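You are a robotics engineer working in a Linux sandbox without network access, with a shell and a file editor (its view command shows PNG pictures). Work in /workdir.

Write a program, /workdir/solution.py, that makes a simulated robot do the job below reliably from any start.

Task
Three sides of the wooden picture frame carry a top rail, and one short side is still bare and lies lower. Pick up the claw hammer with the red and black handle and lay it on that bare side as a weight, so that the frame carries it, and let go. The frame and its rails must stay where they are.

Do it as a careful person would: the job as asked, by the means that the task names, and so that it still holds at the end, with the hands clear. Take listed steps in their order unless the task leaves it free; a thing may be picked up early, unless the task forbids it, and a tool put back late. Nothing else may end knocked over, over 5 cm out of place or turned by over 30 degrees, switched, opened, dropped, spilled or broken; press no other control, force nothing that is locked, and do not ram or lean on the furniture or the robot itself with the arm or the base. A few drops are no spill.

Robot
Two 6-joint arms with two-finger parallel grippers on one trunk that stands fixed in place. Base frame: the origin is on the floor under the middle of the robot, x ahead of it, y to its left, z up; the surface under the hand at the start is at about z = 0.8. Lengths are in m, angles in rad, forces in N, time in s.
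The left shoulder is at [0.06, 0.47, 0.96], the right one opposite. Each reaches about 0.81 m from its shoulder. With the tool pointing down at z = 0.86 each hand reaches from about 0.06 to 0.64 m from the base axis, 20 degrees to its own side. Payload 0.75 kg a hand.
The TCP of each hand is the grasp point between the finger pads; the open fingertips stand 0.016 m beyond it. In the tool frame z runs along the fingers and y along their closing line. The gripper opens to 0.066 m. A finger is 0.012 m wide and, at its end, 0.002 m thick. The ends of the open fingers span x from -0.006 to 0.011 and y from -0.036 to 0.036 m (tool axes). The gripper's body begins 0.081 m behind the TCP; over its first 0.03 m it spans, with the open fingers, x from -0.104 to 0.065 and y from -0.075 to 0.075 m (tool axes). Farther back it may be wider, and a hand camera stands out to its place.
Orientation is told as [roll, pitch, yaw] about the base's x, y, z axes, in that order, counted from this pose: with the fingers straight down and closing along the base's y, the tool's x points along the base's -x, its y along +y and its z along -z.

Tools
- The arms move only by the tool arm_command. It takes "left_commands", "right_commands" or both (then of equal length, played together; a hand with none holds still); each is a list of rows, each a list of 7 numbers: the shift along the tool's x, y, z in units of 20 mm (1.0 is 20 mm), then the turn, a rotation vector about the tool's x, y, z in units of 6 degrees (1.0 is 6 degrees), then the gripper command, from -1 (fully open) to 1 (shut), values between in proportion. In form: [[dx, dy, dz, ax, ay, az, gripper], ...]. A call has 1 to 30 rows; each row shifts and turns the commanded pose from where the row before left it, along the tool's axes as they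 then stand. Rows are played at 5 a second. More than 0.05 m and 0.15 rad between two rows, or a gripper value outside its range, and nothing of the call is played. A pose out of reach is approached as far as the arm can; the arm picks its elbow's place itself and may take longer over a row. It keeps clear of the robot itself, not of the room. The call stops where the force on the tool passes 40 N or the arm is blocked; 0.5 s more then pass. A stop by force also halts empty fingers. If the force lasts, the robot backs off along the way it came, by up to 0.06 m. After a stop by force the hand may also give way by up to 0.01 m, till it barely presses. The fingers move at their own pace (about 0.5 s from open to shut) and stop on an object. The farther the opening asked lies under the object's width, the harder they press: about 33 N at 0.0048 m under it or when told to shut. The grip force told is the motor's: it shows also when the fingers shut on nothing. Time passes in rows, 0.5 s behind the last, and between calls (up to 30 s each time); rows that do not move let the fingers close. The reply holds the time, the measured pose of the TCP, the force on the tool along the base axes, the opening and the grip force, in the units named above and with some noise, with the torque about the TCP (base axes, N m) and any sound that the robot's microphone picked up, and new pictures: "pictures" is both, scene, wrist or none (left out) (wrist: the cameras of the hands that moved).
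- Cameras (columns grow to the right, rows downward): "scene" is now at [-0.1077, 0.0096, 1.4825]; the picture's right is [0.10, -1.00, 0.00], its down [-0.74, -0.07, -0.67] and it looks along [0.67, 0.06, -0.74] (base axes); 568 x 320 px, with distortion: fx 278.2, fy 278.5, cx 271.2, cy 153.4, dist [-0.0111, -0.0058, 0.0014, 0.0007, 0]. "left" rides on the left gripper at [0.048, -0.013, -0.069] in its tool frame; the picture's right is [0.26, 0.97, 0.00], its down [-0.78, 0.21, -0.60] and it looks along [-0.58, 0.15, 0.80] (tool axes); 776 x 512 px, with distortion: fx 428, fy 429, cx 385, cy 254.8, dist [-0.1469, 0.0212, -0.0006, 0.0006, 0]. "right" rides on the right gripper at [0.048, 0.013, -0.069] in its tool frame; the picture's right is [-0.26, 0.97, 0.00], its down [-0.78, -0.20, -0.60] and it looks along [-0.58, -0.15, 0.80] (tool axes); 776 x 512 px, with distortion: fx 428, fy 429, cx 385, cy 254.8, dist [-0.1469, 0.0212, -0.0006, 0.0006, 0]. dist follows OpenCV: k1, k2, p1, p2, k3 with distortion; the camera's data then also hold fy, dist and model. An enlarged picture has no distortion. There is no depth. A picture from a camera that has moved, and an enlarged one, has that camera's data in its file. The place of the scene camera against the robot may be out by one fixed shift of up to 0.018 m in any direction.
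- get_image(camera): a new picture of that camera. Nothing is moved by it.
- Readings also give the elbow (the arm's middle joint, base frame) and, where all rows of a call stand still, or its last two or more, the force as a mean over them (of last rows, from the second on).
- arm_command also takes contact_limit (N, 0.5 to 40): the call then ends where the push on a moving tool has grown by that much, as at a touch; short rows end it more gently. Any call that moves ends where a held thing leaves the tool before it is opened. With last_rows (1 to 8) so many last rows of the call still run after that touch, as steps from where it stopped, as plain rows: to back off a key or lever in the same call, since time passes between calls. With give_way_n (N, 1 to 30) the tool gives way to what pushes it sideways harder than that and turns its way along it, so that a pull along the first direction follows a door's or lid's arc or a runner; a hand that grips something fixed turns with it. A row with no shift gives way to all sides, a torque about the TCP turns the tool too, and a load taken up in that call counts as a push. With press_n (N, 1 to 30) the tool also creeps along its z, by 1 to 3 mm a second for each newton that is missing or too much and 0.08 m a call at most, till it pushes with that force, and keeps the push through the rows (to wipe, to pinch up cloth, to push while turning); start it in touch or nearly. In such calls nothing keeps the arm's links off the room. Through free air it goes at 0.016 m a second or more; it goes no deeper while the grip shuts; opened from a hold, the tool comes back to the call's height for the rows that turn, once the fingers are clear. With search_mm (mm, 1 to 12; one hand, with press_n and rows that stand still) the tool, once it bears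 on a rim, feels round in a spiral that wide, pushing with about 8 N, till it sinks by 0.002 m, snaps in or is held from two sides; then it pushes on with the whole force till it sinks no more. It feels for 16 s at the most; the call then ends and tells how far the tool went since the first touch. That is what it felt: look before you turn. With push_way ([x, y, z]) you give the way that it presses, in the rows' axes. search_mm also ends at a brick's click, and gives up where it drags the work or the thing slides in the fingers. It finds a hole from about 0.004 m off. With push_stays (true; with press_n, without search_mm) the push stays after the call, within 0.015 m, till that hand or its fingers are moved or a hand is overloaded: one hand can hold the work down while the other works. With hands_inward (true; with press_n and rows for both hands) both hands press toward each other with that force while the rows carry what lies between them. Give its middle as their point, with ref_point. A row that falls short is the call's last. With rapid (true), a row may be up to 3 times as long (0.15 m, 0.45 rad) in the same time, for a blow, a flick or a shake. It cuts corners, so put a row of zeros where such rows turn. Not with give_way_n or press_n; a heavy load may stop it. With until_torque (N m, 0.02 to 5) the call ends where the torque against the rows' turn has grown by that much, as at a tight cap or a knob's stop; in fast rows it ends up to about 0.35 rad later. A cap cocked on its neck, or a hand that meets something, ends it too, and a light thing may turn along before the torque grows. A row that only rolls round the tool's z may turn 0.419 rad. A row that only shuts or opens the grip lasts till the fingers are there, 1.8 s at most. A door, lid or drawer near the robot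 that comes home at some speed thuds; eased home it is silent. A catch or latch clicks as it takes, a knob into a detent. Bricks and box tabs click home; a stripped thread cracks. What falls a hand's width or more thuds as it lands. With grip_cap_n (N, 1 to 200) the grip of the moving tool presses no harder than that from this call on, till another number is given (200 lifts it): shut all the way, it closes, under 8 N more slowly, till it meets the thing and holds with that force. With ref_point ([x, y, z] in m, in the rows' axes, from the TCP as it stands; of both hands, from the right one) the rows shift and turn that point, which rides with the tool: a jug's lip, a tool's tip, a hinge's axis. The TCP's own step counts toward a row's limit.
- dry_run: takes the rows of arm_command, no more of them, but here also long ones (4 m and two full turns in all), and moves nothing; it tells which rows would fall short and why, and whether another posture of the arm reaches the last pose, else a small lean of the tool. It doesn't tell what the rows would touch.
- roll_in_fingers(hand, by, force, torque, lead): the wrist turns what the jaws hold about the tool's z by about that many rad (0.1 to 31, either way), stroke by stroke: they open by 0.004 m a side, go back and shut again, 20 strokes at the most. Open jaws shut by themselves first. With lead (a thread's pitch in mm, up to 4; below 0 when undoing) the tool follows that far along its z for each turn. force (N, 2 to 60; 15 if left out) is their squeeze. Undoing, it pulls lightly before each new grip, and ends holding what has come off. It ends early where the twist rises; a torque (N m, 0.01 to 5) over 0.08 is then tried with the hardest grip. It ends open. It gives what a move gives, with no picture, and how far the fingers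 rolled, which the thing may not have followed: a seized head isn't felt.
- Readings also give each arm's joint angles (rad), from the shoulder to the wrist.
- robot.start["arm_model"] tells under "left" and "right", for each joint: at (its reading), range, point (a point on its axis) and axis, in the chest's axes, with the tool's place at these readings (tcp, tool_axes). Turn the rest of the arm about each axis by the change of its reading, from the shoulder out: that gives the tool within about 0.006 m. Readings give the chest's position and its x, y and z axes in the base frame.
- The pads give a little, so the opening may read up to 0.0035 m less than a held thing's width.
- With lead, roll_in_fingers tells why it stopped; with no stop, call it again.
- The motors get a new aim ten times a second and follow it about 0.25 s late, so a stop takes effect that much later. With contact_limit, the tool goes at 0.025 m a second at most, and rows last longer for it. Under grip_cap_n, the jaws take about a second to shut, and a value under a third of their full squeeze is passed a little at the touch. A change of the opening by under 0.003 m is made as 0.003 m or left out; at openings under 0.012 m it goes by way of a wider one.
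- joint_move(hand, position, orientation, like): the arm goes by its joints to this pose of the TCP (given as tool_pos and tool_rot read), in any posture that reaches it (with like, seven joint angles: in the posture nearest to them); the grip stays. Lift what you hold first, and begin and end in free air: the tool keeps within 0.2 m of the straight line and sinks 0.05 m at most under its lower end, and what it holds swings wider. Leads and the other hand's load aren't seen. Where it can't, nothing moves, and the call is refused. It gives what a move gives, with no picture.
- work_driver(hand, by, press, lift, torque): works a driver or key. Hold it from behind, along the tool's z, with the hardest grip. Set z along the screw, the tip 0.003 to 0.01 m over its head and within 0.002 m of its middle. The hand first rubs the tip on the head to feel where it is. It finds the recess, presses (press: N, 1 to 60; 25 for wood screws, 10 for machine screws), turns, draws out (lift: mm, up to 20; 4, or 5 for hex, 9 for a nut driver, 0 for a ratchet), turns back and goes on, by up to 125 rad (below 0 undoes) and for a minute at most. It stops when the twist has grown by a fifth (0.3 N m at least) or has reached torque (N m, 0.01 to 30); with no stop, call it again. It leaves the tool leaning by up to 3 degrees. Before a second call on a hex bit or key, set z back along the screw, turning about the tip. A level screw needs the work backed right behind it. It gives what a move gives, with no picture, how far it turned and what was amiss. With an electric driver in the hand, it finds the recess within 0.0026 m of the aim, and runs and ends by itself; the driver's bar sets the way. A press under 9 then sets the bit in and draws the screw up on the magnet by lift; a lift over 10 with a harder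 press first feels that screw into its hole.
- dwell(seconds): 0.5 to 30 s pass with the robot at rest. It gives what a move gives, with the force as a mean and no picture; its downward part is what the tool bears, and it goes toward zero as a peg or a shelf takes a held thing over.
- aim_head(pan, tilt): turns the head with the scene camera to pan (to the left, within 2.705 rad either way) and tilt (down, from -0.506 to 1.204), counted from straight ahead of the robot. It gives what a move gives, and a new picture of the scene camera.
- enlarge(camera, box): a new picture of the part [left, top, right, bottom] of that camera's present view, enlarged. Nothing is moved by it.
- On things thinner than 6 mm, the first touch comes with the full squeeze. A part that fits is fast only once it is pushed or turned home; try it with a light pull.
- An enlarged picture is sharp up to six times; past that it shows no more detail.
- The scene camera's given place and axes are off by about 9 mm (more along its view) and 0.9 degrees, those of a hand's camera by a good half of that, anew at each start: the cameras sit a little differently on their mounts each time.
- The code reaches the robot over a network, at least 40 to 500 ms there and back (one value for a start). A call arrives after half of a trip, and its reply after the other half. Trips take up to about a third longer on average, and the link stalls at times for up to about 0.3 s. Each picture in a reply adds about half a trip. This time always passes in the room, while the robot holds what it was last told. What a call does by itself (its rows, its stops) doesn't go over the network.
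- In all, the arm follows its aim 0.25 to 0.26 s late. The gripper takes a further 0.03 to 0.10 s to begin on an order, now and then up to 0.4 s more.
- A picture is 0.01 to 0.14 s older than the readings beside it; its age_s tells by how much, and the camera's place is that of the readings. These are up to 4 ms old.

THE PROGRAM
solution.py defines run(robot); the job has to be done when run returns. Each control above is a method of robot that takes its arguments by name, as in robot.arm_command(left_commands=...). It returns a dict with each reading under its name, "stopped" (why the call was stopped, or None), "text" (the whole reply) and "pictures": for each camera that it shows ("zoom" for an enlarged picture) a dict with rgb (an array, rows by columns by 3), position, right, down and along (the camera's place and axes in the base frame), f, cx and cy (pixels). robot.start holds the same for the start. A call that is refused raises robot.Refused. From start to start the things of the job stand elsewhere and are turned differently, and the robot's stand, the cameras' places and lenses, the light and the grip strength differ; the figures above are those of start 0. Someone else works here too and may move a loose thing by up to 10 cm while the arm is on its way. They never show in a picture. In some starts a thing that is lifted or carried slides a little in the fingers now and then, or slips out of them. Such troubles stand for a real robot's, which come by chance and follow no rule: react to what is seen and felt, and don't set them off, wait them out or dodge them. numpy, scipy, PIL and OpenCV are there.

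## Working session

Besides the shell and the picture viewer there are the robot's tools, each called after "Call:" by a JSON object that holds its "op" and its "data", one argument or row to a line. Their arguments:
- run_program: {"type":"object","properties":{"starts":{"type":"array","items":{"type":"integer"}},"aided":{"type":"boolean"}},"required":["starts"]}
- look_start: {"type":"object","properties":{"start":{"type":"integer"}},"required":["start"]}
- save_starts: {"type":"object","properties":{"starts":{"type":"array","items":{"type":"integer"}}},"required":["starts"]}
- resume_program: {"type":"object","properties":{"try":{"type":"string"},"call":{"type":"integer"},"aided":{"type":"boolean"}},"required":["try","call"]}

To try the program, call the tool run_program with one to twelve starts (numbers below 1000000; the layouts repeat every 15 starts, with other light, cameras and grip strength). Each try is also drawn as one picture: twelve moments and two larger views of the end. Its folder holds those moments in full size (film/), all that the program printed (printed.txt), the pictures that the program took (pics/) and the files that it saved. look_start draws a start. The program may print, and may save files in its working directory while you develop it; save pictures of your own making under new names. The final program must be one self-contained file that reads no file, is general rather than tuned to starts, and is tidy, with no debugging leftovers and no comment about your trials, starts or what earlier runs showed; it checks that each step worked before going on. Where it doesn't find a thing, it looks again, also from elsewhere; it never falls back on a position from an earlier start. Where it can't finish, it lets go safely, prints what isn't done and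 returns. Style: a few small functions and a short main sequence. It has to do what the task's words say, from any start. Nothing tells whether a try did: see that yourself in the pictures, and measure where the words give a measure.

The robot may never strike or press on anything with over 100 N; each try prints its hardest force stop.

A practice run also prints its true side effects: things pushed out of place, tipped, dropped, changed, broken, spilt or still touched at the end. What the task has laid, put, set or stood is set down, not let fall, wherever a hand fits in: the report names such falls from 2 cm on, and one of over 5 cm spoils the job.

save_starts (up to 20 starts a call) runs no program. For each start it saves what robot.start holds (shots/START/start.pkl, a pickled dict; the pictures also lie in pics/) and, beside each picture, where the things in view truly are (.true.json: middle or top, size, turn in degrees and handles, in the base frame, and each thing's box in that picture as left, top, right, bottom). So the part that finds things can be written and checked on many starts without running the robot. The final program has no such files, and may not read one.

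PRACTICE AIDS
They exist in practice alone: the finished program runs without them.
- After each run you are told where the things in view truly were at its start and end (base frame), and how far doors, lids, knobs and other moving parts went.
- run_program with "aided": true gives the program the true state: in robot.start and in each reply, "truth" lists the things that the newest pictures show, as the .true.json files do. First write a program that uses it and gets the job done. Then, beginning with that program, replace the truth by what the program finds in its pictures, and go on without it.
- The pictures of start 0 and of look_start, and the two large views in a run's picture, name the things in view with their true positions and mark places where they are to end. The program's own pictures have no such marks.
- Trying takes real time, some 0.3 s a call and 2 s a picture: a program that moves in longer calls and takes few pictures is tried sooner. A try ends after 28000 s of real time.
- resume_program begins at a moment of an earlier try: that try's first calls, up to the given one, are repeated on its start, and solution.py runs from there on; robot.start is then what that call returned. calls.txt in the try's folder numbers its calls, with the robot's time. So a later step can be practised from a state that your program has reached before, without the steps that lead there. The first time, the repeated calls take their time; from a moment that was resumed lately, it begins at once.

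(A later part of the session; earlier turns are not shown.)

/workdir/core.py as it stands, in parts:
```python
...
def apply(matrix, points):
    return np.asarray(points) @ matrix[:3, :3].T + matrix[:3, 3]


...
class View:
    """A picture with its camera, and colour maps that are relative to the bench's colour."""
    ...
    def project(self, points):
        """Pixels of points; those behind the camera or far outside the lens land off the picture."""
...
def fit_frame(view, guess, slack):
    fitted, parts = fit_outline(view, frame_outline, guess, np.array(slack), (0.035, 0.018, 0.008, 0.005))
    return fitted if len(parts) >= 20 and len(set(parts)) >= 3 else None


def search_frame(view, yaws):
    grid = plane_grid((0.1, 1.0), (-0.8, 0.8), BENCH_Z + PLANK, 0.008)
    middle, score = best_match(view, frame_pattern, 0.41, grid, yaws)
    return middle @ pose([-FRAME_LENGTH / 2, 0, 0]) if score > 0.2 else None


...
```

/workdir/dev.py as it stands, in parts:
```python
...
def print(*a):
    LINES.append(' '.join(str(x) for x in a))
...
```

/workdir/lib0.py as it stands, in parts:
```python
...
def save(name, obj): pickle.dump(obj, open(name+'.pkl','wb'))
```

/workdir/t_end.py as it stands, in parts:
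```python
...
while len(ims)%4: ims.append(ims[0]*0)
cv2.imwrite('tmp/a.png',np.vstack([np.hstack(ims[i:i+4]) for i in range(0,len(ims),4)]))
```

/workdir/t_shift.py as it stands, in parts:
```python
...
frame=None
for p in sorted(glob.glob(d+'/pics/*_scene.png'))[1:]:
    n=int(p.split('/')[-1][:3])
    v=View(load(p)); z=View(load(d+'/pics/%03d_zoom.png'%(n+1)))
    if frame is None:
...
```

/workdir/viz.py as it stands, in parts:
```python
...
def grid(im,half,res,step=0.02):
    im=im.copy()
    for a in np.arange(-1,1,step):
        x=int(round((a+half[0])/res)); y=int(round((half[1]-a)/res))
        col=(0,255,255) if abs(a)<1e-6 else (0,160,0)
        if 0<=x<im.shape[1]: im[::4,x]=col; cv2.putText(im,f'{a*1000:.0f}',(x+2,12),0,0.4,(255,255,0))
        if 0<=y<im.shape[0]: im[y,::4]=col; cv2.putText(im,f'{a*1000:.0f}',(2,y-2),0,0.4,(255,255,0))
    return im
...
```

Call:
{"op": "run_program", "data": {
  "starts": [11408,12549,13690,14831,15972,17113,18254,19395,20536,21677,22818,23959]
}}

```text
start 11408: the program ran to its end; ended at 189 s after 122 calls; force stops 0; side effects: none; picture: runs/030_start11408/film.png
truly, at the start (base frame, m): claw hammer middle [0.458, -0.217, 0.813], turned -81.0 degrees; frame front side top [0.271, 0.216, 0.813], turned -92.0 degrees; long mitred rail middle [0.513, 0.015, 0.819], turned -2.0 degrees; picture frame middle [0.526, 0.205, 0.806], turned -90.0 degrees; sheet sander switch middle [0.531, -0.563, 0.969], slid to 0.0 (shut 0.0, open 0.01); long mitred rail middle [0.538, 0.393, 0.819], turned 177.0 degrees; front paper clamp middle [0.581, -0.46, 0.819], turned to -0.0 degrees (shut 0.0, open 70.0); sheet sander middle [0.525, -0.57, 0.883], turned 52.0 degrees; pliers middle [0.284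, -0.57, 0.808], turned -52.0 degrees
truly, at the end (base frame, m): claw hammer middle [0.274, 0.237, 0.826], turned -84.0 degrees; frame front side top [0.271, 0.216, 0.813], turned -92.0 degrees; sheet sander switch middle [0.531, -0.563, 0.969], slid to 0.0 (shut 0.0, open 0.01); pliers middle [0.284, -0.57, 0.808], turned -52.0 degrees; knotty offcut middle [0.27, 0.555, 0.806], turned -89.0 degrees; belt sander plug middle [0.343, 0.657, 0.812], turned 162.0 degrees; rear paper clamp middle [0.469, -0.603, 0.819], turned to -0.0 degrees (shut 0.0, open 70.0); sheet sander middle [0.525, -0.57, 0.883], turned 52.0 degrees; belt sander cord middle [0.46, 0.731, 0.809]; black dust bag middle [0.266, 0.842, 0.819]; long mitred rail middle [0.538, 0.393, 0.819], turned 177.0 degrees; front paper clamp middle [0.581, -0.46, 0.819], turned to -0.0 degrees (shut 0.0, open 70.0)
truly, parts that move: sheet sander switch slides from 0 (shut) to 10 (open) mm: 0 at the start, 0 to 0 on the way, 0 at the end; front paper clamp turns from 0 (shut) to 70 (open) degrees: -0 at the start, -0 to -0 on the way, -0 at the end; rear paper clamp turns from 0 (shut) to 70 (open) degrees: -0 at the start, -0 to -0 on the way, -0 at the end
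Done: the hammer lies on the frame's bare side.

start 12549: the program ran to its end; ended at 208 s after 140 calls; force stops 0; side effects: none; picture: runs/030_start12549/film.png
truly, at the start (base frame, m): claw hammer middle [0.363, -0.282, 0.813], turned -123.0 degrees; frame front side top [0.321, 0.166, 0.813], turned -92.0 degrees; long mitred rail middle [0.563, -0.035, 0.819], turned -2.0 degrees; picture frame middle [0.576, 0.155, 0.806], turned -90.0 degrees; pliers middle [0.334, -0.62, 0.808], turned -52.0 degrees; sheet sander switch middle [0.581, -0.613, 0.969], slid to 0.0 (shut 0.0, open 0.01); front paper clamp middle [0.631, -0.51, 0.819], turned to -0.0 degrees (shut 0.0, open 70.0); sheet sander middle [0.575, -0.62, 0.883], turned 52.0 degrees; rear paper clamp middle [0.519, -0.653, 0.819], turned to -0.0 degrees (shut 0.0, open 70.0); long mitred rail middle [0.588, 0.343, 0.819], turned 177.0 degrees
truly, at the end (base frame, m): claw hammer middle [0.315, 0.144, 0.826], turned 77.0 degrees; frame front side top [0.321, 0.165, 0.813], turned -92.0 degrees; pliers middle [0.334, -0.62, 0.808], turned -52.0 degrees; knotty offcut middle [0.32, 0.505, 0.806], turned -89.0 degrees; belt sander plug middle [0.393, 0.607, 0.812], turned 162.0 degrees; sheet sander switch middle [0.581, -0.613, 0.969], slid to 0.0 (shut 0.0, open 0.01); black dust bag middle [0.316, 0.792, 0.819]; rear paper clamp middle [0.519, -0.653, 0.819], turned to -0.0 degrees (shut 0.0, open 70.0); sheet sander middle [0.575, -0.62, 0.883], turned 52.0 degrees; belt sander cord middle [0.51, 0.681, 0.809]
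truly, parts that move: sheet sander switch slides from 0 (shut) to 10 (open) mm: 0 at the start, 0 to 0 on the way, 0 at the end; front paper clamp turns from 0 (shut) to 70 (open) degrees: -0 at the start, -0 to -0 on the way, -0 at the end; rear paper clamp turns from 0 (shut) to 70 (open) degrees: -0 at the start, -0 to -0 on the way, -0 at the end
Done: the hammer lies on the frame's bare side.

start 13690: the program ran to its end; ended at 272 s after 197 calls; force stops 0; side effects: none; picture: runs/030_start13690/film.png
truly, at the start (base frame, m): claw hammer middle [0.475, -0.124, 0.813], turned -3.0 degrees; frame front side top [0.271, 0.216, 0.813], turned -92.0 degrees; picture frame middle [0.526, 0.205, 0.806], turned -90.0 degrees; long mitred rail middle [0.513, 0.015, 0.819], turned -2.0 degrees; long mitred rail middle [0.538, 0.393, 0.819], turned 177.0 degrees; short mitred rail middle [0.781, 0.194, 0.832], turned -90.0 degrees; knotty offcut middle [0.27, 0.555, 0.806], turned -89.0 degrees
truly, at the end (base frame, m): claw hammer middle [0.259, 0.196, 0.826], turned 75.0 degrees; frame front side top [0.272, 0.215, 0.813], turned -92.0 degrees; sheet sander switch middle [0.531, -0.563, 0.969], slid to 0.0 (shut 0.0, open 0.01); pliers middle [0.284, -0.57, 0.808], turned -52.0 degrees; knotty offcut middle [0.27, 0.555, 0.806], turned -89.0 degrees; belt sander plug middle [0.343, 0.657, 0.812], turned 162.0 degrees; rear paper clamp middle [0.469, -0.603, 0.819], turned to -0.0 degrees (shut 0.0, open 70.0); sheet sander middle [0.525, -0.57, 0.883], turned 52.0 degrees; belt sander cord middle [0.46, 0.731, 0.809]; black dust bag middle [0.266, 0.842, 0.819]; long mitred rail middle [0.538, 0.393, 0.819], turned 177.0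 degrees; front paper clamp middle [0.581, -0.46, 0.819], turned to -0.0 degrees (shut 0.0, open 70.0)
truly, parts that move: sheet sander switch slides from 0 (shut) to 10 (open) mm: 0 at the start, 0 to 0 on the way, 0 at the end; rear paper clamp turns from 0 (shut) to 70 (open) degrees: -0 at the start, -0 to -0 on the way, -0 at the end; front paper clamp turns from 0 (shut) to 70 (open) degrees: -0 at the start, -0 to -0 on the way, -0 at the end
Looking again: the hammer slipped out of the fingers.
Looking again: the hammer slipped out of the fingers.
Done: the hammer lies on the frame's bare side.

start 14831: the program ran to its end; ended at 236 s after 147 calls; force stops 0; side effects: none; picture: runs/030_start14831/film.png
truly, at the start (base frame, m): claw hammer middle [0.513, -0.171, 0.813], turned 6.0 degrees; frame front side top [0.271, 0.216, 0.813], turned -92.0 degrees; picture frame middle [0.526, 0.205, 0.806], turned -90.0 degrees; long mitred rail middle [0.513, 0.015, 0.819], turned -2.0 degrees; long mitred rail middle [0.538, 0.393, 0.819], turned 177.0 degrees; short mitred rail middle [0.781, 0.194, 0.832], turned -90.0 degrees
truly, at the end (base frame, m): claw hammer middle [0.259, 0.195, 0.826], turned 75.0 degrees; frame front side top [0.271, 0.216, 0.813], turned -92.0 degrees; sheet sander switch middle [0.531, -0.563, 0.969], slid to 0.0 (shut 0.0, open 0.01); pliers middle [0.285, -0.57, 0.808], turned -52.0 degrees; knotty offcut middle [0.27, 0.555, 0.806], turned -89.0 degrees; belt sander plug middle [0.343, 0.658, 0.812], turned 162.0 degrees; rear paper clamp middle [0.47, -0.603, 0.819], turned to -0.0 degrees (shut 0.0, open 70.0); sheet sander middle [0.525, -0.57, 0.883], turned 52.0 degrees; belt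 sander cord middle [0.46, 0.731, 0.809]; black dust bag middle [0.266, 0.842, 0.819]; long mitred rail middle [0.538, 0.393, 0.819], turned 177.0 degrees; front paper clamp middle [0.581, -0.46, 0.819], turned to -0.0 degrees (shut 0.0, open 70.0)
truly, parts that move: sheet sander switch slides from 0 (shut) to 10 (open) mm: 0 at the start, 0 to 0 on the way, 0 at the end; rear paper clamp turns from 0 (shut) to 70 (open) degrees: -0 at the start, -0 to -0 on the way, -0 at the end; front paper clamp turns from 0 (shut) to 70 (open) degrees: -0 at the start, -0 to -0 on the way, -0 at the end
Done: the hammer lies on the frame's bare side.

start 15972: the program ran to its end; ended at 221 s after 166 calls; force stops 0; side effects: none; picture: runs/030_start15972/film.png
truly, at the start (base frame, m): claw hammer middle [0.448, -0.161, 0.813], turned 4.0 degrees; frame front side top [0.271, 0.216, 0.813], turned -92.0 degrees; picture frame middle [0.526, 0.205, 0.806], turned -90.0 degrees; long mitred rail middle [0.513, 0.015, 0.819], turned -2.0 degrees; long mitred rail middle [0.538, 0.393, 0.819], turned 177.0 degrees
truly, at the end (base frame, m): claw hammer middle [0.258, 0.197, 0.826], turned 75.0 degrees; frame front side top [0.271, 0.216, 0.813], turned -92.0 degrees; sheet sander switch middle [0.531, -0.563, 0.969], slid to 0.0 (shut 0.0, open 0.01); pliers middle [0.285, -0.57, 0.808], turned -52.0 degrees; knotty offcut middle [0.27, 0.555, 0.806], turned -89.0 degrees; belt sander plug middle [0.343, 0.658, 0.812], turned 162.0 degrees; rear paper clamp middle [0.47, -0.603, 0.819], turned to -0.0 degrees (shut 0.0, open 70.0); sheet sander middle [0.525, -0.57, 0.883], turned 52.0 degrees; belt sander cord middle [0.46, 0.731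, 0.809]; black dust bag middle [0.266, 0.842, 0.819]; long mitred rail middle [0.538, 0.393, 0.819], turned 177.0 degrees; front paper clamp middle [0.581, -0.46, 0.819], turned to -0.0 degrees (shut 0.0, open 70.0)
truly, parts that move: sheet sander switch slides from 0 (shut) to 10 (open) mm: 0 at the start, 0 to 0 on the way, 0 at the end; rear paper clamp turns from 0 (shut) to 70 (open) degrees: -0 at the start, -0 to -0 on the way, -0 at the end; front paper clamp turns from 0 (shut) to 70 (open) degrees: -0 at the start, -0 to -0 on the way, -0 at the end
Looking again: the hammer has slid in the fingers.
Done: the hammer lies on the frame's bare side.

start 17113: the program ran to its end; ended at 85 s after 72 calls; force stops 0; side effects: none; picture: runs/030_start17113/film.png
truly, at the start (base frame, m): claw hammer middle [0.479, -0.292, 0.813], turned -91.0 degrees; frame front side top [0.271, 0.166, 0.813], turned -92.0 degrees; long mitred rail middle [0.513, -0.035, 0.819], turned -2.0 degrees; picture frame middle [0.526, 0.155, 0.806], turned -90.0 degrees; sheet sander switch middle [0.531, -0.613, 0.969], slid to 0.0 (shut 0.0, open 0.01); pliers middle [0.284, -0.62, 0.808], turned -52.0 degrees; front paper clamp middle [0.581, -0.51, 0.819], turned to -0.0 degrees (shut 0.0, open 70.0); sheet sander middle [0.525, -0.62, 0.883], turned 52.0 degrees; rear paper clamp middle [0.469, -0.653, 0.819], turned to -0.0 degrees (shut 0.0, open 70.0)
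truly, at the end (base frame, m): claw hammer middle [0.274, 0.197, 0.826], turned -82.0 degrees; frame front side top [0.271, 0.166, 0.813], turned -92.0 degrees; sheet sander switch middle [0.531, -0.613, 0.969], slid to 0.0 (shut 0.0, open 0.01); pliers middle [0.284, -0.62, 0.808], turned -52.0 degrees; knotty offcut middle [0.27, 0.505, 0.806], turned -89.0 degrees; belt sander plug middle [0.343, 0.607, 0.812], turned 162.0 degrees; sheet sander middle [0.525, -0.62, 0.883], turned 52.0 degrees; rear paper clamp middle [0.469, -0.653, 0.819], turned to -0.0 degrees (shut 0.0, open 70.0); belt sander cord middle [0.46, 0.681, 0.809]; black dust bag middle [0.266, 0.792, 0.819]; front paper clamp middle [0.581, -0.51, 0.819], turned to -0.0 degrees (shut 0.0, open 70.0); plain offcut middle [0.583, 0.652, 0.807], turned 176.0 degrees; long mitred rail middle [0.538, 0.343, 0.819], turned 177.0 degrees
truly, parts that move: sheet sander switch slides from 0 (shut) to 10 (open) mm: 0 at the start, 0 to 0 on the way, 0 at the end; front paper clamp turns from 0 (shut) to 70 (open) degrees: -0 at the start, -0 to -0 on the way, -0 at the end; rear paper clamp turns from 0 (shut) to 70 (open) degrees: -0 at the start, -0 to -0 on the way, -0 at the end
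Done: the hammer lies on the frame's bare side.

start 18254: the program ran to its end; ended at 193 s after 149 calls; force stops 0; side effects: none; picture: runs/030_start18254/film.png
truly, at the start (base frame, m): claw hammer middle [0.494, -0.167, 0.813], turned -2.0 degrees; frame front side top [0.271, 0.216, 0.813], turned -92.0 degrees; sheet sander switch middle [0.531, -0.563, 0.969], slid to 0.0 (shut 0.0, open 0.01); pliers middle [0.284, -0.57, 0.808], turned -52.0 degrees; rear paper clamp middle [0.469, -0.603, 0.819], turned to -0.0 degrees (shut 0.0, open 70.0); picture frame middle [0.526, 0.205, 0.806], turned -90.0 degrees; long mitred rail middle [0.513, 0.015, 0.819], turned -2.0 degrees; sheet sander middle [0.525, -0.57, 0.883], turned 52.0 degrees; long mitred rail middle [0.538, 0.393, 0.819], turned 177.0 degrees; front paper clamp middle [0.581, -0.46, 0.819], turned to -0.0 degrees (shut 0.0, open 70.0)
truly, at the end (base frame, m): claw hammer middle [0.257, 0.192, 0.826], turned 75.0 degrees; frame front side top [0.271, 0.216, 0.813], turned -92.0 degrees; sheet sander switch middle [0.531, -0.563, 0.969], slid to 0.0 (shut 0.0, open 0.01); pliers middle [0.284, -0.57, 0.808], turned -52.0 degrees; knotty offcut middle [0.27, 0.555, 0.806], turned -89.0 degrees; belt sander plug middle [0.343, 0.657, 0.812], turned 162.0 degrees; rear paper clamp middle [0.469, -0.603, 0.819], turned to -0.0 degrees (shut 0.0, open 70.0); sheet sander middle [0.525, -0.57, 0.883], turned 52.0 degrees; belt sander cord middle [0.46, 0.731, 0.809]; black dust bag middle [0.266, 0.842, 0.819]; long mitred rail middle [0.538, 0.393, 0.819], turned 177.0 degrees; front paper clamp middle [0.581, -0.46, 0.819], turned to -0.0 degrees (shut 0.0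, open 70.0)
truly, parts that move: sheet sander switch slides from 0 (shut) to 10 (open) mm: 0 at the start, 0 to 0 on the way, 0 at the end; rear paper clamp turns from 0 (shut) to 70 (open) degrees: -0 at the start, -0 to -0 on the way, -0 at the end; front paper clamp turns from 0 (shut) to 70 (open) degrees: -0 at the start, -0 to -0 on the way, -0 at the end
Done: the hammer lies on the frame's bare side.

start 19395: the program ran to its end; ended at 241 s after 176 calls; force stops 0; side effects: none; picture: runs/030_start19395/film.png
truly, at the start (base frame, m): claw hammer middle [0.38, -0.235, 0.813], turned -144.0 degrees; frame front side top [0.321, 0.216, 0.813], turned -92.0 degrees; long mitred rail middle [0.563, 0.015, 0.819], turned -2.0 degrees; sheet sander switch middle [0.581, -0.563, 0.969], slid to 0.0 (shut 0.0, open 0.01); picture frame middle [0.576, 0.205, 0.806], turned -90.0 degrees; front paper clamp middle [0.631, -0.46, 0.819], turned to -0.0 degrees (shut 0.0, open 70.0); sheet sander middle [0.575, -0.57, 0.883], turned 52.0 degrees; pliers middle [0.334, -0.57, 0.808], turned -52.0 degrees; rear paper clamp middle [0.519, -0.603, 0.819], turned to -0.0 degrees (shut 0.0, open 70.0); pencil middle [0.772, -0.3, 0.804], turned -90.0 degrees
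truly, at the end (base frame, m): claw hammer middle [0.313, 0.2, 0.826], turned 78.0 degrees; frame front side top [0.321, 0.216, 0.813], turned -92.0 degrees; pliers middle [0.334, -0.57, 0.808], turned -52.0 degrees; knotty offcut middle [0.32, 0.555, 0.806], turned -89.0 degrees; sheet sander switch middle [0.581, -0.563, 0.969], slid to 0.0 (shut 0.0, open 0.01); belt sander plug middle [0.393, 0.657, 0.812], turned 162.0 degrees; rear paper clamp middle [0.519, -0.603, 0.819], turned to -0.0 degrees (shut 0.0, open 70.0); sheet sander middle [0.575, -0.57, 0.883], turned 52.0 degrees; black dust bag middle [0.316, 0.842, 0.819]; belt sander cord middle [0.51, 0.731, 0.809]
truly, parts that move: sheet sander switch slides from 0 (shut) to 10 (open) mm: 0 at the start, 0 to 0 on the way, 0 at the end; front paper clamp turns from 0 (shut) to 70 (open) degrees: -0 at the start, -0 to -0 on the way, -0 at the end; rear paper clamp turns from 0 (shut) to 70 (open) degrees: -0 at the start, -0 to -0 on the way, -0 at the end
Looking again: the hammer has slid in the fingers.
Looking again: the hammer slipped out of the fingers.
Looking again: the hammer has slid in the fingers.
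Done: the hammer lies on the frame's bare side.

start 20536: the program ran to its end; ended at 160 s after 135 calls; force stops 0; side effects: none; picture: runs/030_start20536/film.png
truly, at the start (base frame, m): claw hammer middle [0.3, -0.217, 0.813], turned -89.0 degrees; frame front side top [0.271, 0.266, 0.813], turned -92.0 degrees; long mitred rail middle [0.513, 0.065, 0.819], turned -2.0 degrees; picture frame middle [0.526, 0.255, 0.806], turned -90.0 degrees; front paper clamp middle [0.581, -0.41, 0.819], turned to -0.0 degrees (shut 0.0, open 70.0); sheet sander switch middle [0.531, -0.513, 0.969], slid to 0.0 (shut 0.0, open 0.01); sheet sander middle [0.525, -0.52, 0.883], turned 52.0 degrees; pliers middle [0.284, -0.52, 0.808], turned -52.0 degrees; pencil middle [0.722, -0.25, 0.804], turned -90.0 degrees; rear paper clamp middle [0.469, -0.553, 0.819], turned to -0.0 degrees (shut 0.0, open 70.0); long mitred rail middle [0.538, 0.443, 0.819], turned 177.0 degrees
truly, at the end (base frame, m): claw hammer middle [0.255, 0.242, 0.826], turned 75.0 degrees; frame front side top [0.271, 0.266, 0.813], turned -92.0 degrees; sheet sander switch middle [0.531, -0.513, 0.969], slid to 0.0 (shut 0.0, open 0.01); pliers middle [0.284, -0.52, 0.808], turned -52.0 degrees; knotty offcut middle [0.27, 0.605, 0.806], turned -89.0 degrees; belt sander plug middle [0.343, 0.707, 0.812], turned 162.0 degrees; rear paper clamp middle [0.469, -0.553, 0.819], turned to -0.0 degrees (shut 0.0, open 70.0); sheet sander middle [0.525, -0.52, 0.883], turned 52.0 degrees; long mitred rail middle [0.538, 0.443, 0.819], turned 177.0 degrees; belt sander cord middle [0.461, 0.781, 0.809]; front paper clamp middle [0.581, -0.41, 0.819], turned to -0.0 degrees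 (shut 0.0, open 70.0)
truly, parts that move: front paper clamp turns from 0 (shut) to 70 (open) degrees: -0 at the start, -0 to -0 on the way, -0 at the end; sheet sander switch slides from 0 (shut) to 10 (open) mm: 0 at the start, 0 to 0 on the way, 0 at the end; rear paper clamp turns from 0 (shut) to 70 (open) degrees: -0 at the start, -0 to -0 on the way, -0 at the end
Done: the hammer lies on the frame's bare side.

start 21677: the program ran to its end; ended at 125 s after 76 calls; force stops 0; side effects: none; picture: runs/030_start21677/film.png
truly, at the start (base frame, m): claw hammer middle [0.309, -0.309, 0.813], turned -88.0 degrees; frame front side top [0.321, 0.166, 0.813], turned -92.0 degrees; long mitred rail middle [0.563, -0.035, 0.819], turned -2.0 degrees; picture frame middle [0.576, 0.155, 0.806], turned -90.0 degrees; sheet sander switch middle [0.581, -0.613, 0.969], slid to 0.0 (shut 0.0, open 0.01); pliers middle [0.335, -0.62, 0.808], turned -52.0 degrees; sheet sander middle [0.575, -0.62, 0.883], turned 52.0 degrees; front paper clamp middle [0.631, -0.51, 0.819], turned to -0.0 degrees (shut 0.0, open 70.0); rear paper clamp middle [0.52, -0.653, 0.819], turned to -0.0 degrees (shut 0.0, open 70.0); long mitred rail middle [0.588, 0.343, 0.819], turned 177.0 degrees
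truly, at the end (base frame, m): claw hammer middle [0.322, 0.19, 0.826], turned -81.0 degrees; frame front side top [0.321, 0.166, 0.813], turned -92.0 degrees; knotty offcut middle [0.32, 0.505, 0.806], turned -89.0 degrees; pliers middle [0.335, -0.62, 0.808], turned -52.0 degrees; belt sander plug middle [0.393, 0.608, 0.812], turned 162.0 degrees; sheet sander switch middle [0.581, -0.613, 0.969], slid to 0.0 (shut 0.0, open 0.01); black dust bag middle [0.316, 0.792, 0.819]; rear paper clamp middle [0.52, -0.653, 0.819], turned to -0.0 degrees (shut 0.0, open 70.0); belt sander cord middle [0.51, 0.681, 0.809]; sheet sander middle [0.575, -0.62, 0.883], turned 52.0 degrees
truly, parts that move: sheet sander switch slides from 0 (shut) to 10 (open) mm: 0 at the start, 0 to 0 on the way, 0 at the end; front paper clamp turns from 0 (shut) to 70 (open) degrees: -0 at the start, -0 to -0 on the way, -0 at the end; rear paper clamp turns from 0 (shut) to 70 (open) degrees: -0 at the start, -0 to -0 on the way, -0 at the end
Done: the hammer lies on the frame's bare side.

start 22818: the program ran to its end; ended at 184 s after 149 calls; force stops 0; side effects: none; picture: runs/030_start22818/film.png
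truly, at the start (base frame, m): claw hammer middle [0.461, -0.092, 0.813], turned -5.0 degrees; frame front side top [0.271, 0.266, 0.813], turned -92.0 degrees; long mitred rail middle [0.513, 0.065, 0.819], turned -2.0 degrees; picture frame middle [0.526, 0.255, 0.806], turned -90.0 degrees; long mitred rail middle [0.538, 0.443, 0.819], turned 177.0 degrees; front paper clamp middle [0.581, -0.41, 0.819], turned to -0.0 degrees (shut 0.0, open 70.0); sheet sander switch middle [0.531, -0.513, 0.969], slid to 0.0 (shut 0.0, open 0.01)
truly, at the end (base frame, m): claw hammer middle [0.263, 0.244, 0.826], turned 76.0 degrees; frame front side top [0.271, 0.266, 0.813], turned -92.0 degrees; sheet sander switch middle [0.531, -0.513, 0.969], slid to 0.0 (shut 0.0, open 0.01); pliers middle [0.284, -0.52, 0.808], turned -52.0 degrees; knotty offcut middle [0.27, 0.605, 0.806], turned -89.0 degrees; belt sander plug middle [0.343, 0.707, 0.812], turned 162.0 degrees; rear paper clamp middle [0.469, -0.553, 0.819], turned to -0.0 degrees (shut 0.0, open 70.0); sheet sander middle [0.525, -0.52, 0.883], turned 52.0 degrees; long mitred rail middle [0.538, 0.443, 0.819], turned 177.0 degrees; belt sander cord middle [0.461, 0.781, 0.809]
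truly, parts that move: front paper clamp turns from 0 (shut) to 70 (open) degrees: -0 at the start, -0 to -0 on the way, -0 at the end; sheet sander switch slides from 0 (shut) to 10 (open) mm: 0 at the start, 0 to 0 on the way, 0 at the end; rear paper clamp turns from 0 (shut) to 70 (open) degrees: -0 at the start, -0 to -0 on the way, -0 at the end
Done: the hammer lies on the frame's bare side.

start 23959: the program ran to its end; ended at 162 s after 114 calls; force stops 0; side effects: none; picture: runs/030_start23959/film.png
truly, at the start (base frame, m): claw hammer middle [0.356, -0.229, 0.813], turned -109.0 degrees; frame front side top [0.271, 0.216, 0.813], turned -92.0 degrees; long mitred rail middle [0.513, 0.015, 0.819], turned -2.0 degrees; sheet sander switch middle [0.531, -0.563, 0.969], slid to 0.0 (shut 0.0, open 0.01); picture frame middle [0.526, 0.205, 0.806], turned -90.0 degrees; front paper clamp middle [0.581, -0.46, 0.819], turned to -0.0 degrees (shut 0.0, open 70.0); sheet sander middle [0.525, -0.57, 0.883], turned 52.0 degrees; pliers middle [0.284, -0.57, 0.808], turned -52.0 degrees; rear paper clamp middle [0.469, -0.603, 0.819], turned to -0.0 degrees (shut 0.0, open 70.0); pencil middle [0.722, -0.3, 0.804], turned -90.0 degrees; long mitred rail middle [0.538, 0.393, 0.819], turned 177.0 degrees
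truly, at the end (base frame, m): claw hammer middle [0.269, 0.24, 0.826], turned -80.0 degrees; frame front side top [0.271, 0.216, 0.813], turned -92.0 degrees; sheet sander switch middle [0.531, -0.563, 0.969], slid to 0.0 (shut 0.0, open 0.01); pliers middle [0.284, -0.57, 0.808], turned -52.0 degrees; knotty offcut middle [0.27, 0.555, 0.806], turned -89.0 degrees; belt sander plug middle [0.343, 0.657, 0.812], turned 162.0 degrees; rear paper clamp middle [0.469, -0.603, 0.819], turned to -0.0 degrees (shut 0.0, open 70.0); sheet sander middle [0.525, -0.57, 0.883], turned 52.0 degrees; belt sander cord middle [0.46, 0.731, 0.809]; black dust bag middle [0.266, 0.842, 0.819]; long mitred rail middle [0.538, 0.393, 0.819], turned 177.0 degrees; front paper clamp middle [0.581, -0.46, 0.819], turned to -0.0 degrees (shut 0.0, open 70.0)
truly, parts that move: sheet sander switch slides from 0 (shut) to 10 (open) mm: 0 at the start, 0 to 0 on the way, 0 at the end; front paper clamp turns from 0 (shut) to 70 (open) degrees: -0 at the start, -0 to -0 on the way, -0 at the end; rear paper clamp turns from 0 (shut) to 70 (open) degrees: -0 at the start, -0 to -0 on the way, -0 at the end
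Done: the hammer lies on the frame's bare side.
```

```bash
cd /workdir && cat > t_last.py <<'E'
import sys, json, glob, numpy as np, cv2
from PIL import Image
from core import *
def load(p):
    j=json.load(open(p.replace('.png','.json'))); j['rgb']=np.array(Image.open(p).convert('RGB')); return j
def top(pic, frame, grid):
    v=View(pic); px=v.project(apply(frame, grid).reshape(-1,3)).reshape(*grid.shape[:2],2).astype(np.float32)
    return cv2.remap(pic['rgb'], px[...,0], px[...,1], cv2.INTER_CUBIC)
tiles=[]
for d in sorted(glob.glob(sys.argv[1])):
    S=sorted(glob.glob(d+'/pics/*_scene.png'))[1:]
    Z=[load(d+'/pics/%03d_zoom.png'%(int(p.split('/')[-1][:3])+1)) for p in (S[0],S[-1])]
    frame=search_frame(View(load(S[0])),np.radians(np.arange(-90,90,3)))
    frame=fit_frame(View(Z[0]),frame,[0.02]*5+[0.05])
    xs=np.arange(0.62,-0.06,-0.001); ys=np.arange(0.26,-0.26,-0.001)
    g=np.stack([*np.meshgrid(xs,ys,indexing='ij'),np.full((len(xs),len(ys)),0.013)],-1)
    A,B=[top(z,frame,g) for z in Z]
    a,b=[cv2.GaussianBlur(cv2.cvtColor(i,cv2.COLOR_RGB2GRAY).astype(np.float32),(0,0),1.0) for i in (A,B)]
    out=[]
    for name,(x0,x1,y0,y1) in dict(right_near=(0.13,0.3,-0.24,-0.145),right_far=(0.3,0.5,-0.24,-0.145),left=(0.13,0.5,0.145,0.24),far=(0.5,0.6,-0.15,0.15),right_end=(0.0,0.1,-0.24,-0.18)).items():
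        m=(g[...,0]>x0)&(g[...,0]<x1)&(g[...,1]>y0)&(g[...,1]<y1); r,c=np.where(m); sl=np.s_[r.min():r.max(),c.min():c.max()]
        W=np.eye(2,3,dtype=np.float32)
        try: _,W=cv2.findTransformECC(a[sl].copy(),b[sl].copy(),W,cv2.MOTION_TRANSLATION); out.append('%s %.1f,%.1f'%(name,-W[1,2],-W[0,2]))
        except Exception: out.append(name+' ?')
    print(d.split('start')[1], ' | '.join(out))
    t=(255*(B[380:]/max(1,np.percentile(B,99.5))).clip(0,1)**0.8).astype(np.uint8).copy(); cv2.putText(t,d.split('start')[1],(5,20),0,0.6,(255,255,0),2); tiles.append(t)
Image.fromarray(np.vstack([np.hstack(tiles[i:i+3]) for i in range(0,len(tiles),3)])).save('tmp/a.png')
E
python3 t_last.py 'runs/030_*'; cmp solution.py final2/solution.py && cmp solution.py runs/030_start11408/solution.py && echo same
```

```text
11408 right_near -0.3,0.3 | right_far -0.4,0.4 | left -0.0,0.1 | far -0.1,0.1 | right_end 0.1,0.1
12549 right_near 0.2,-0.2 | right_far 0.5,-0.0 | left 0.4,-0.0 | far 0.4,0.3 | right_end 0.1,-0.5
13690 right_near 0.2,-0.1 | right_far 0.2,0.1 | left -0.2,-0.0 | far 0.4,0.2 | right_end 0.4,-0.6
14831 right_near 0.1,-0.1 | right_far -0.1,-0.0 | left 0.0,0.0 | far 0.1,-0.0 | right_end -0.1,-0.3
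15972 right_near -0.1,-0.0 | right_far -0.2,-0.1 | left 0.0,0.0 | far -0.1,0.2 | right_end -0.2,-0.2
17113 right_near -0.1,0.0 | right_far 0.3,-0.2 | left -0.0,-0.1 | far 0.1,-0.1 | right_end -0.1,-0.2
18254 right_near -0.0,0.1 | right_far -0.4,0.1 | left -0.3,-0.1 | far -0.4,-0.2 | right_end -0.1,-0.3
19395 right_near -0.2,-0.1 | right_far -0.4,-0.0 | left -0.2,-0.2 | far -0.5,0.0 | right_end -0.3,-0.4
20536 right_near 0.2,0.1 | right_far 0.5,0.1 | left 0.3,0.2 | far 0.6,0.1 | right_end 0.4,-0.1
21677 right_near -0.1,-0.2 | right_far -0.0,0.0 | left -0.1,-0.1 | far -0.6,0.1 | right_end -0.1,-0.1
22818 right_near 0.2,-0.0 | right_far 0.4,-0.2 | left -0.0,0.0 | far 0.3,-0.0 | right_end -0.3,-0.5
23959 right_near 0.3,0.1 | right_far 0.1,0.1 | left -0.1,0.0 | far 0.1,0.2 | right_end -0.1,0.0
same
```

View /workdir/tmp/a.png

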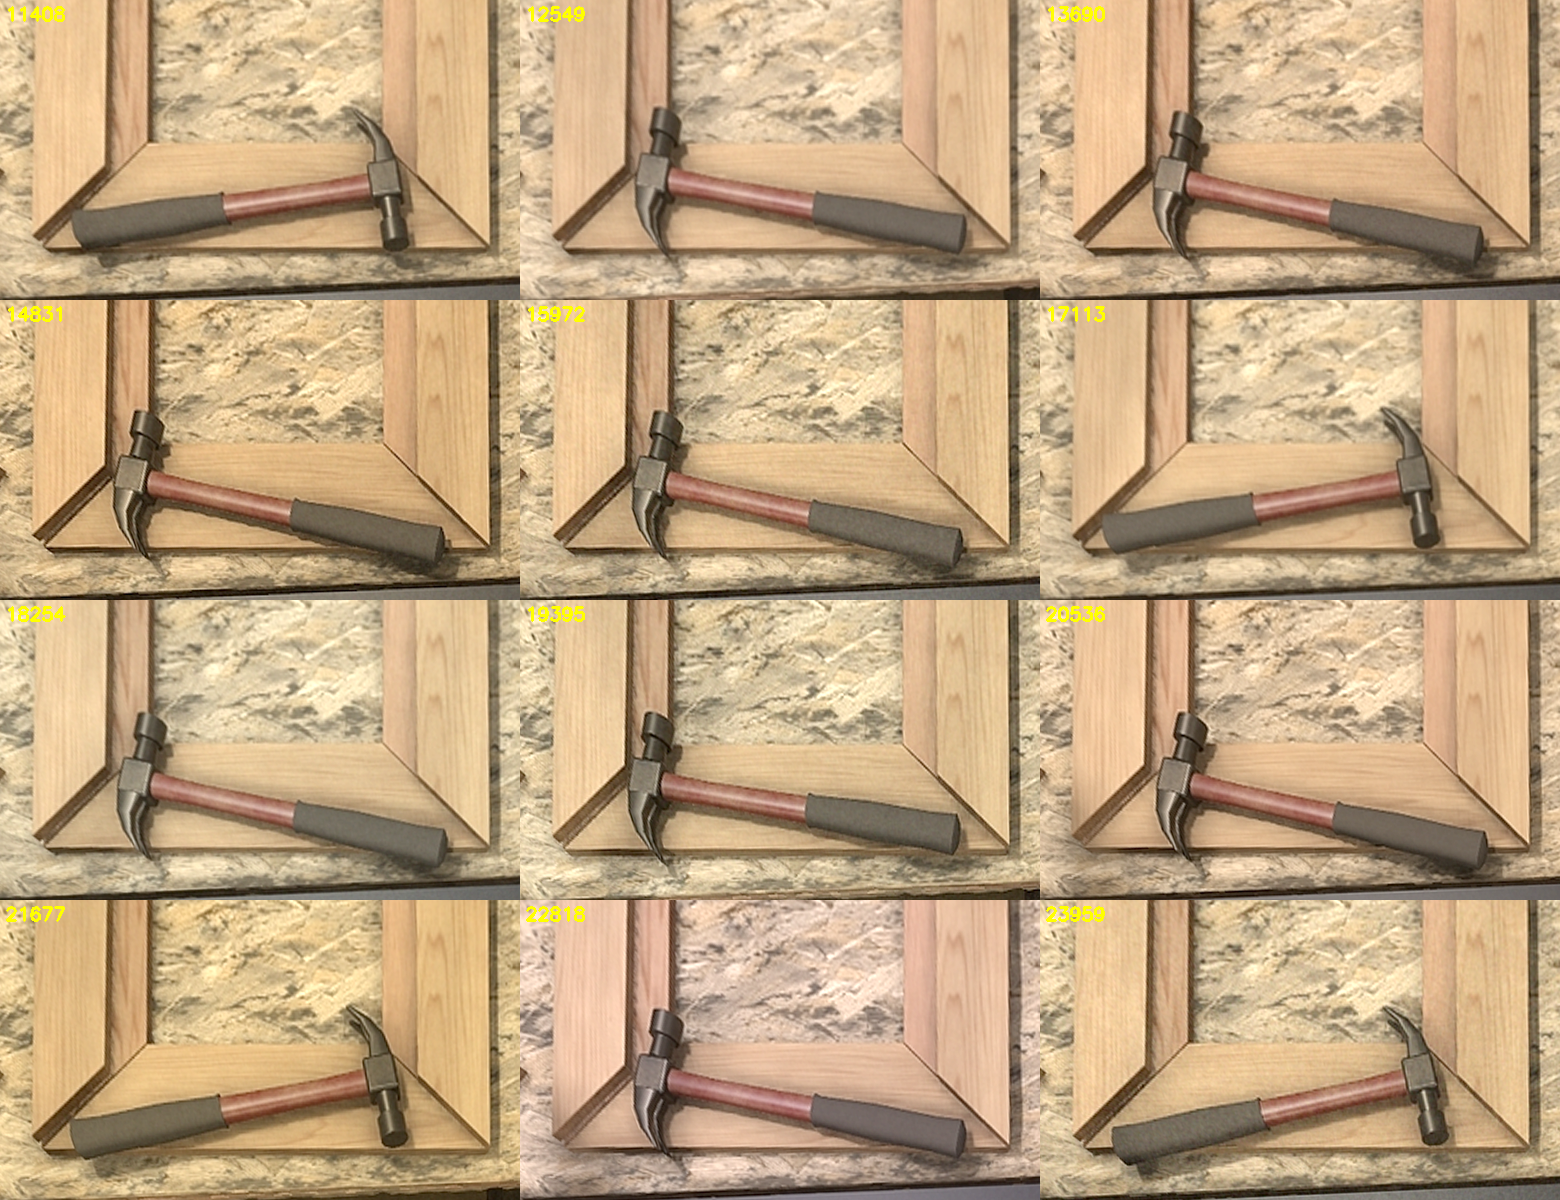

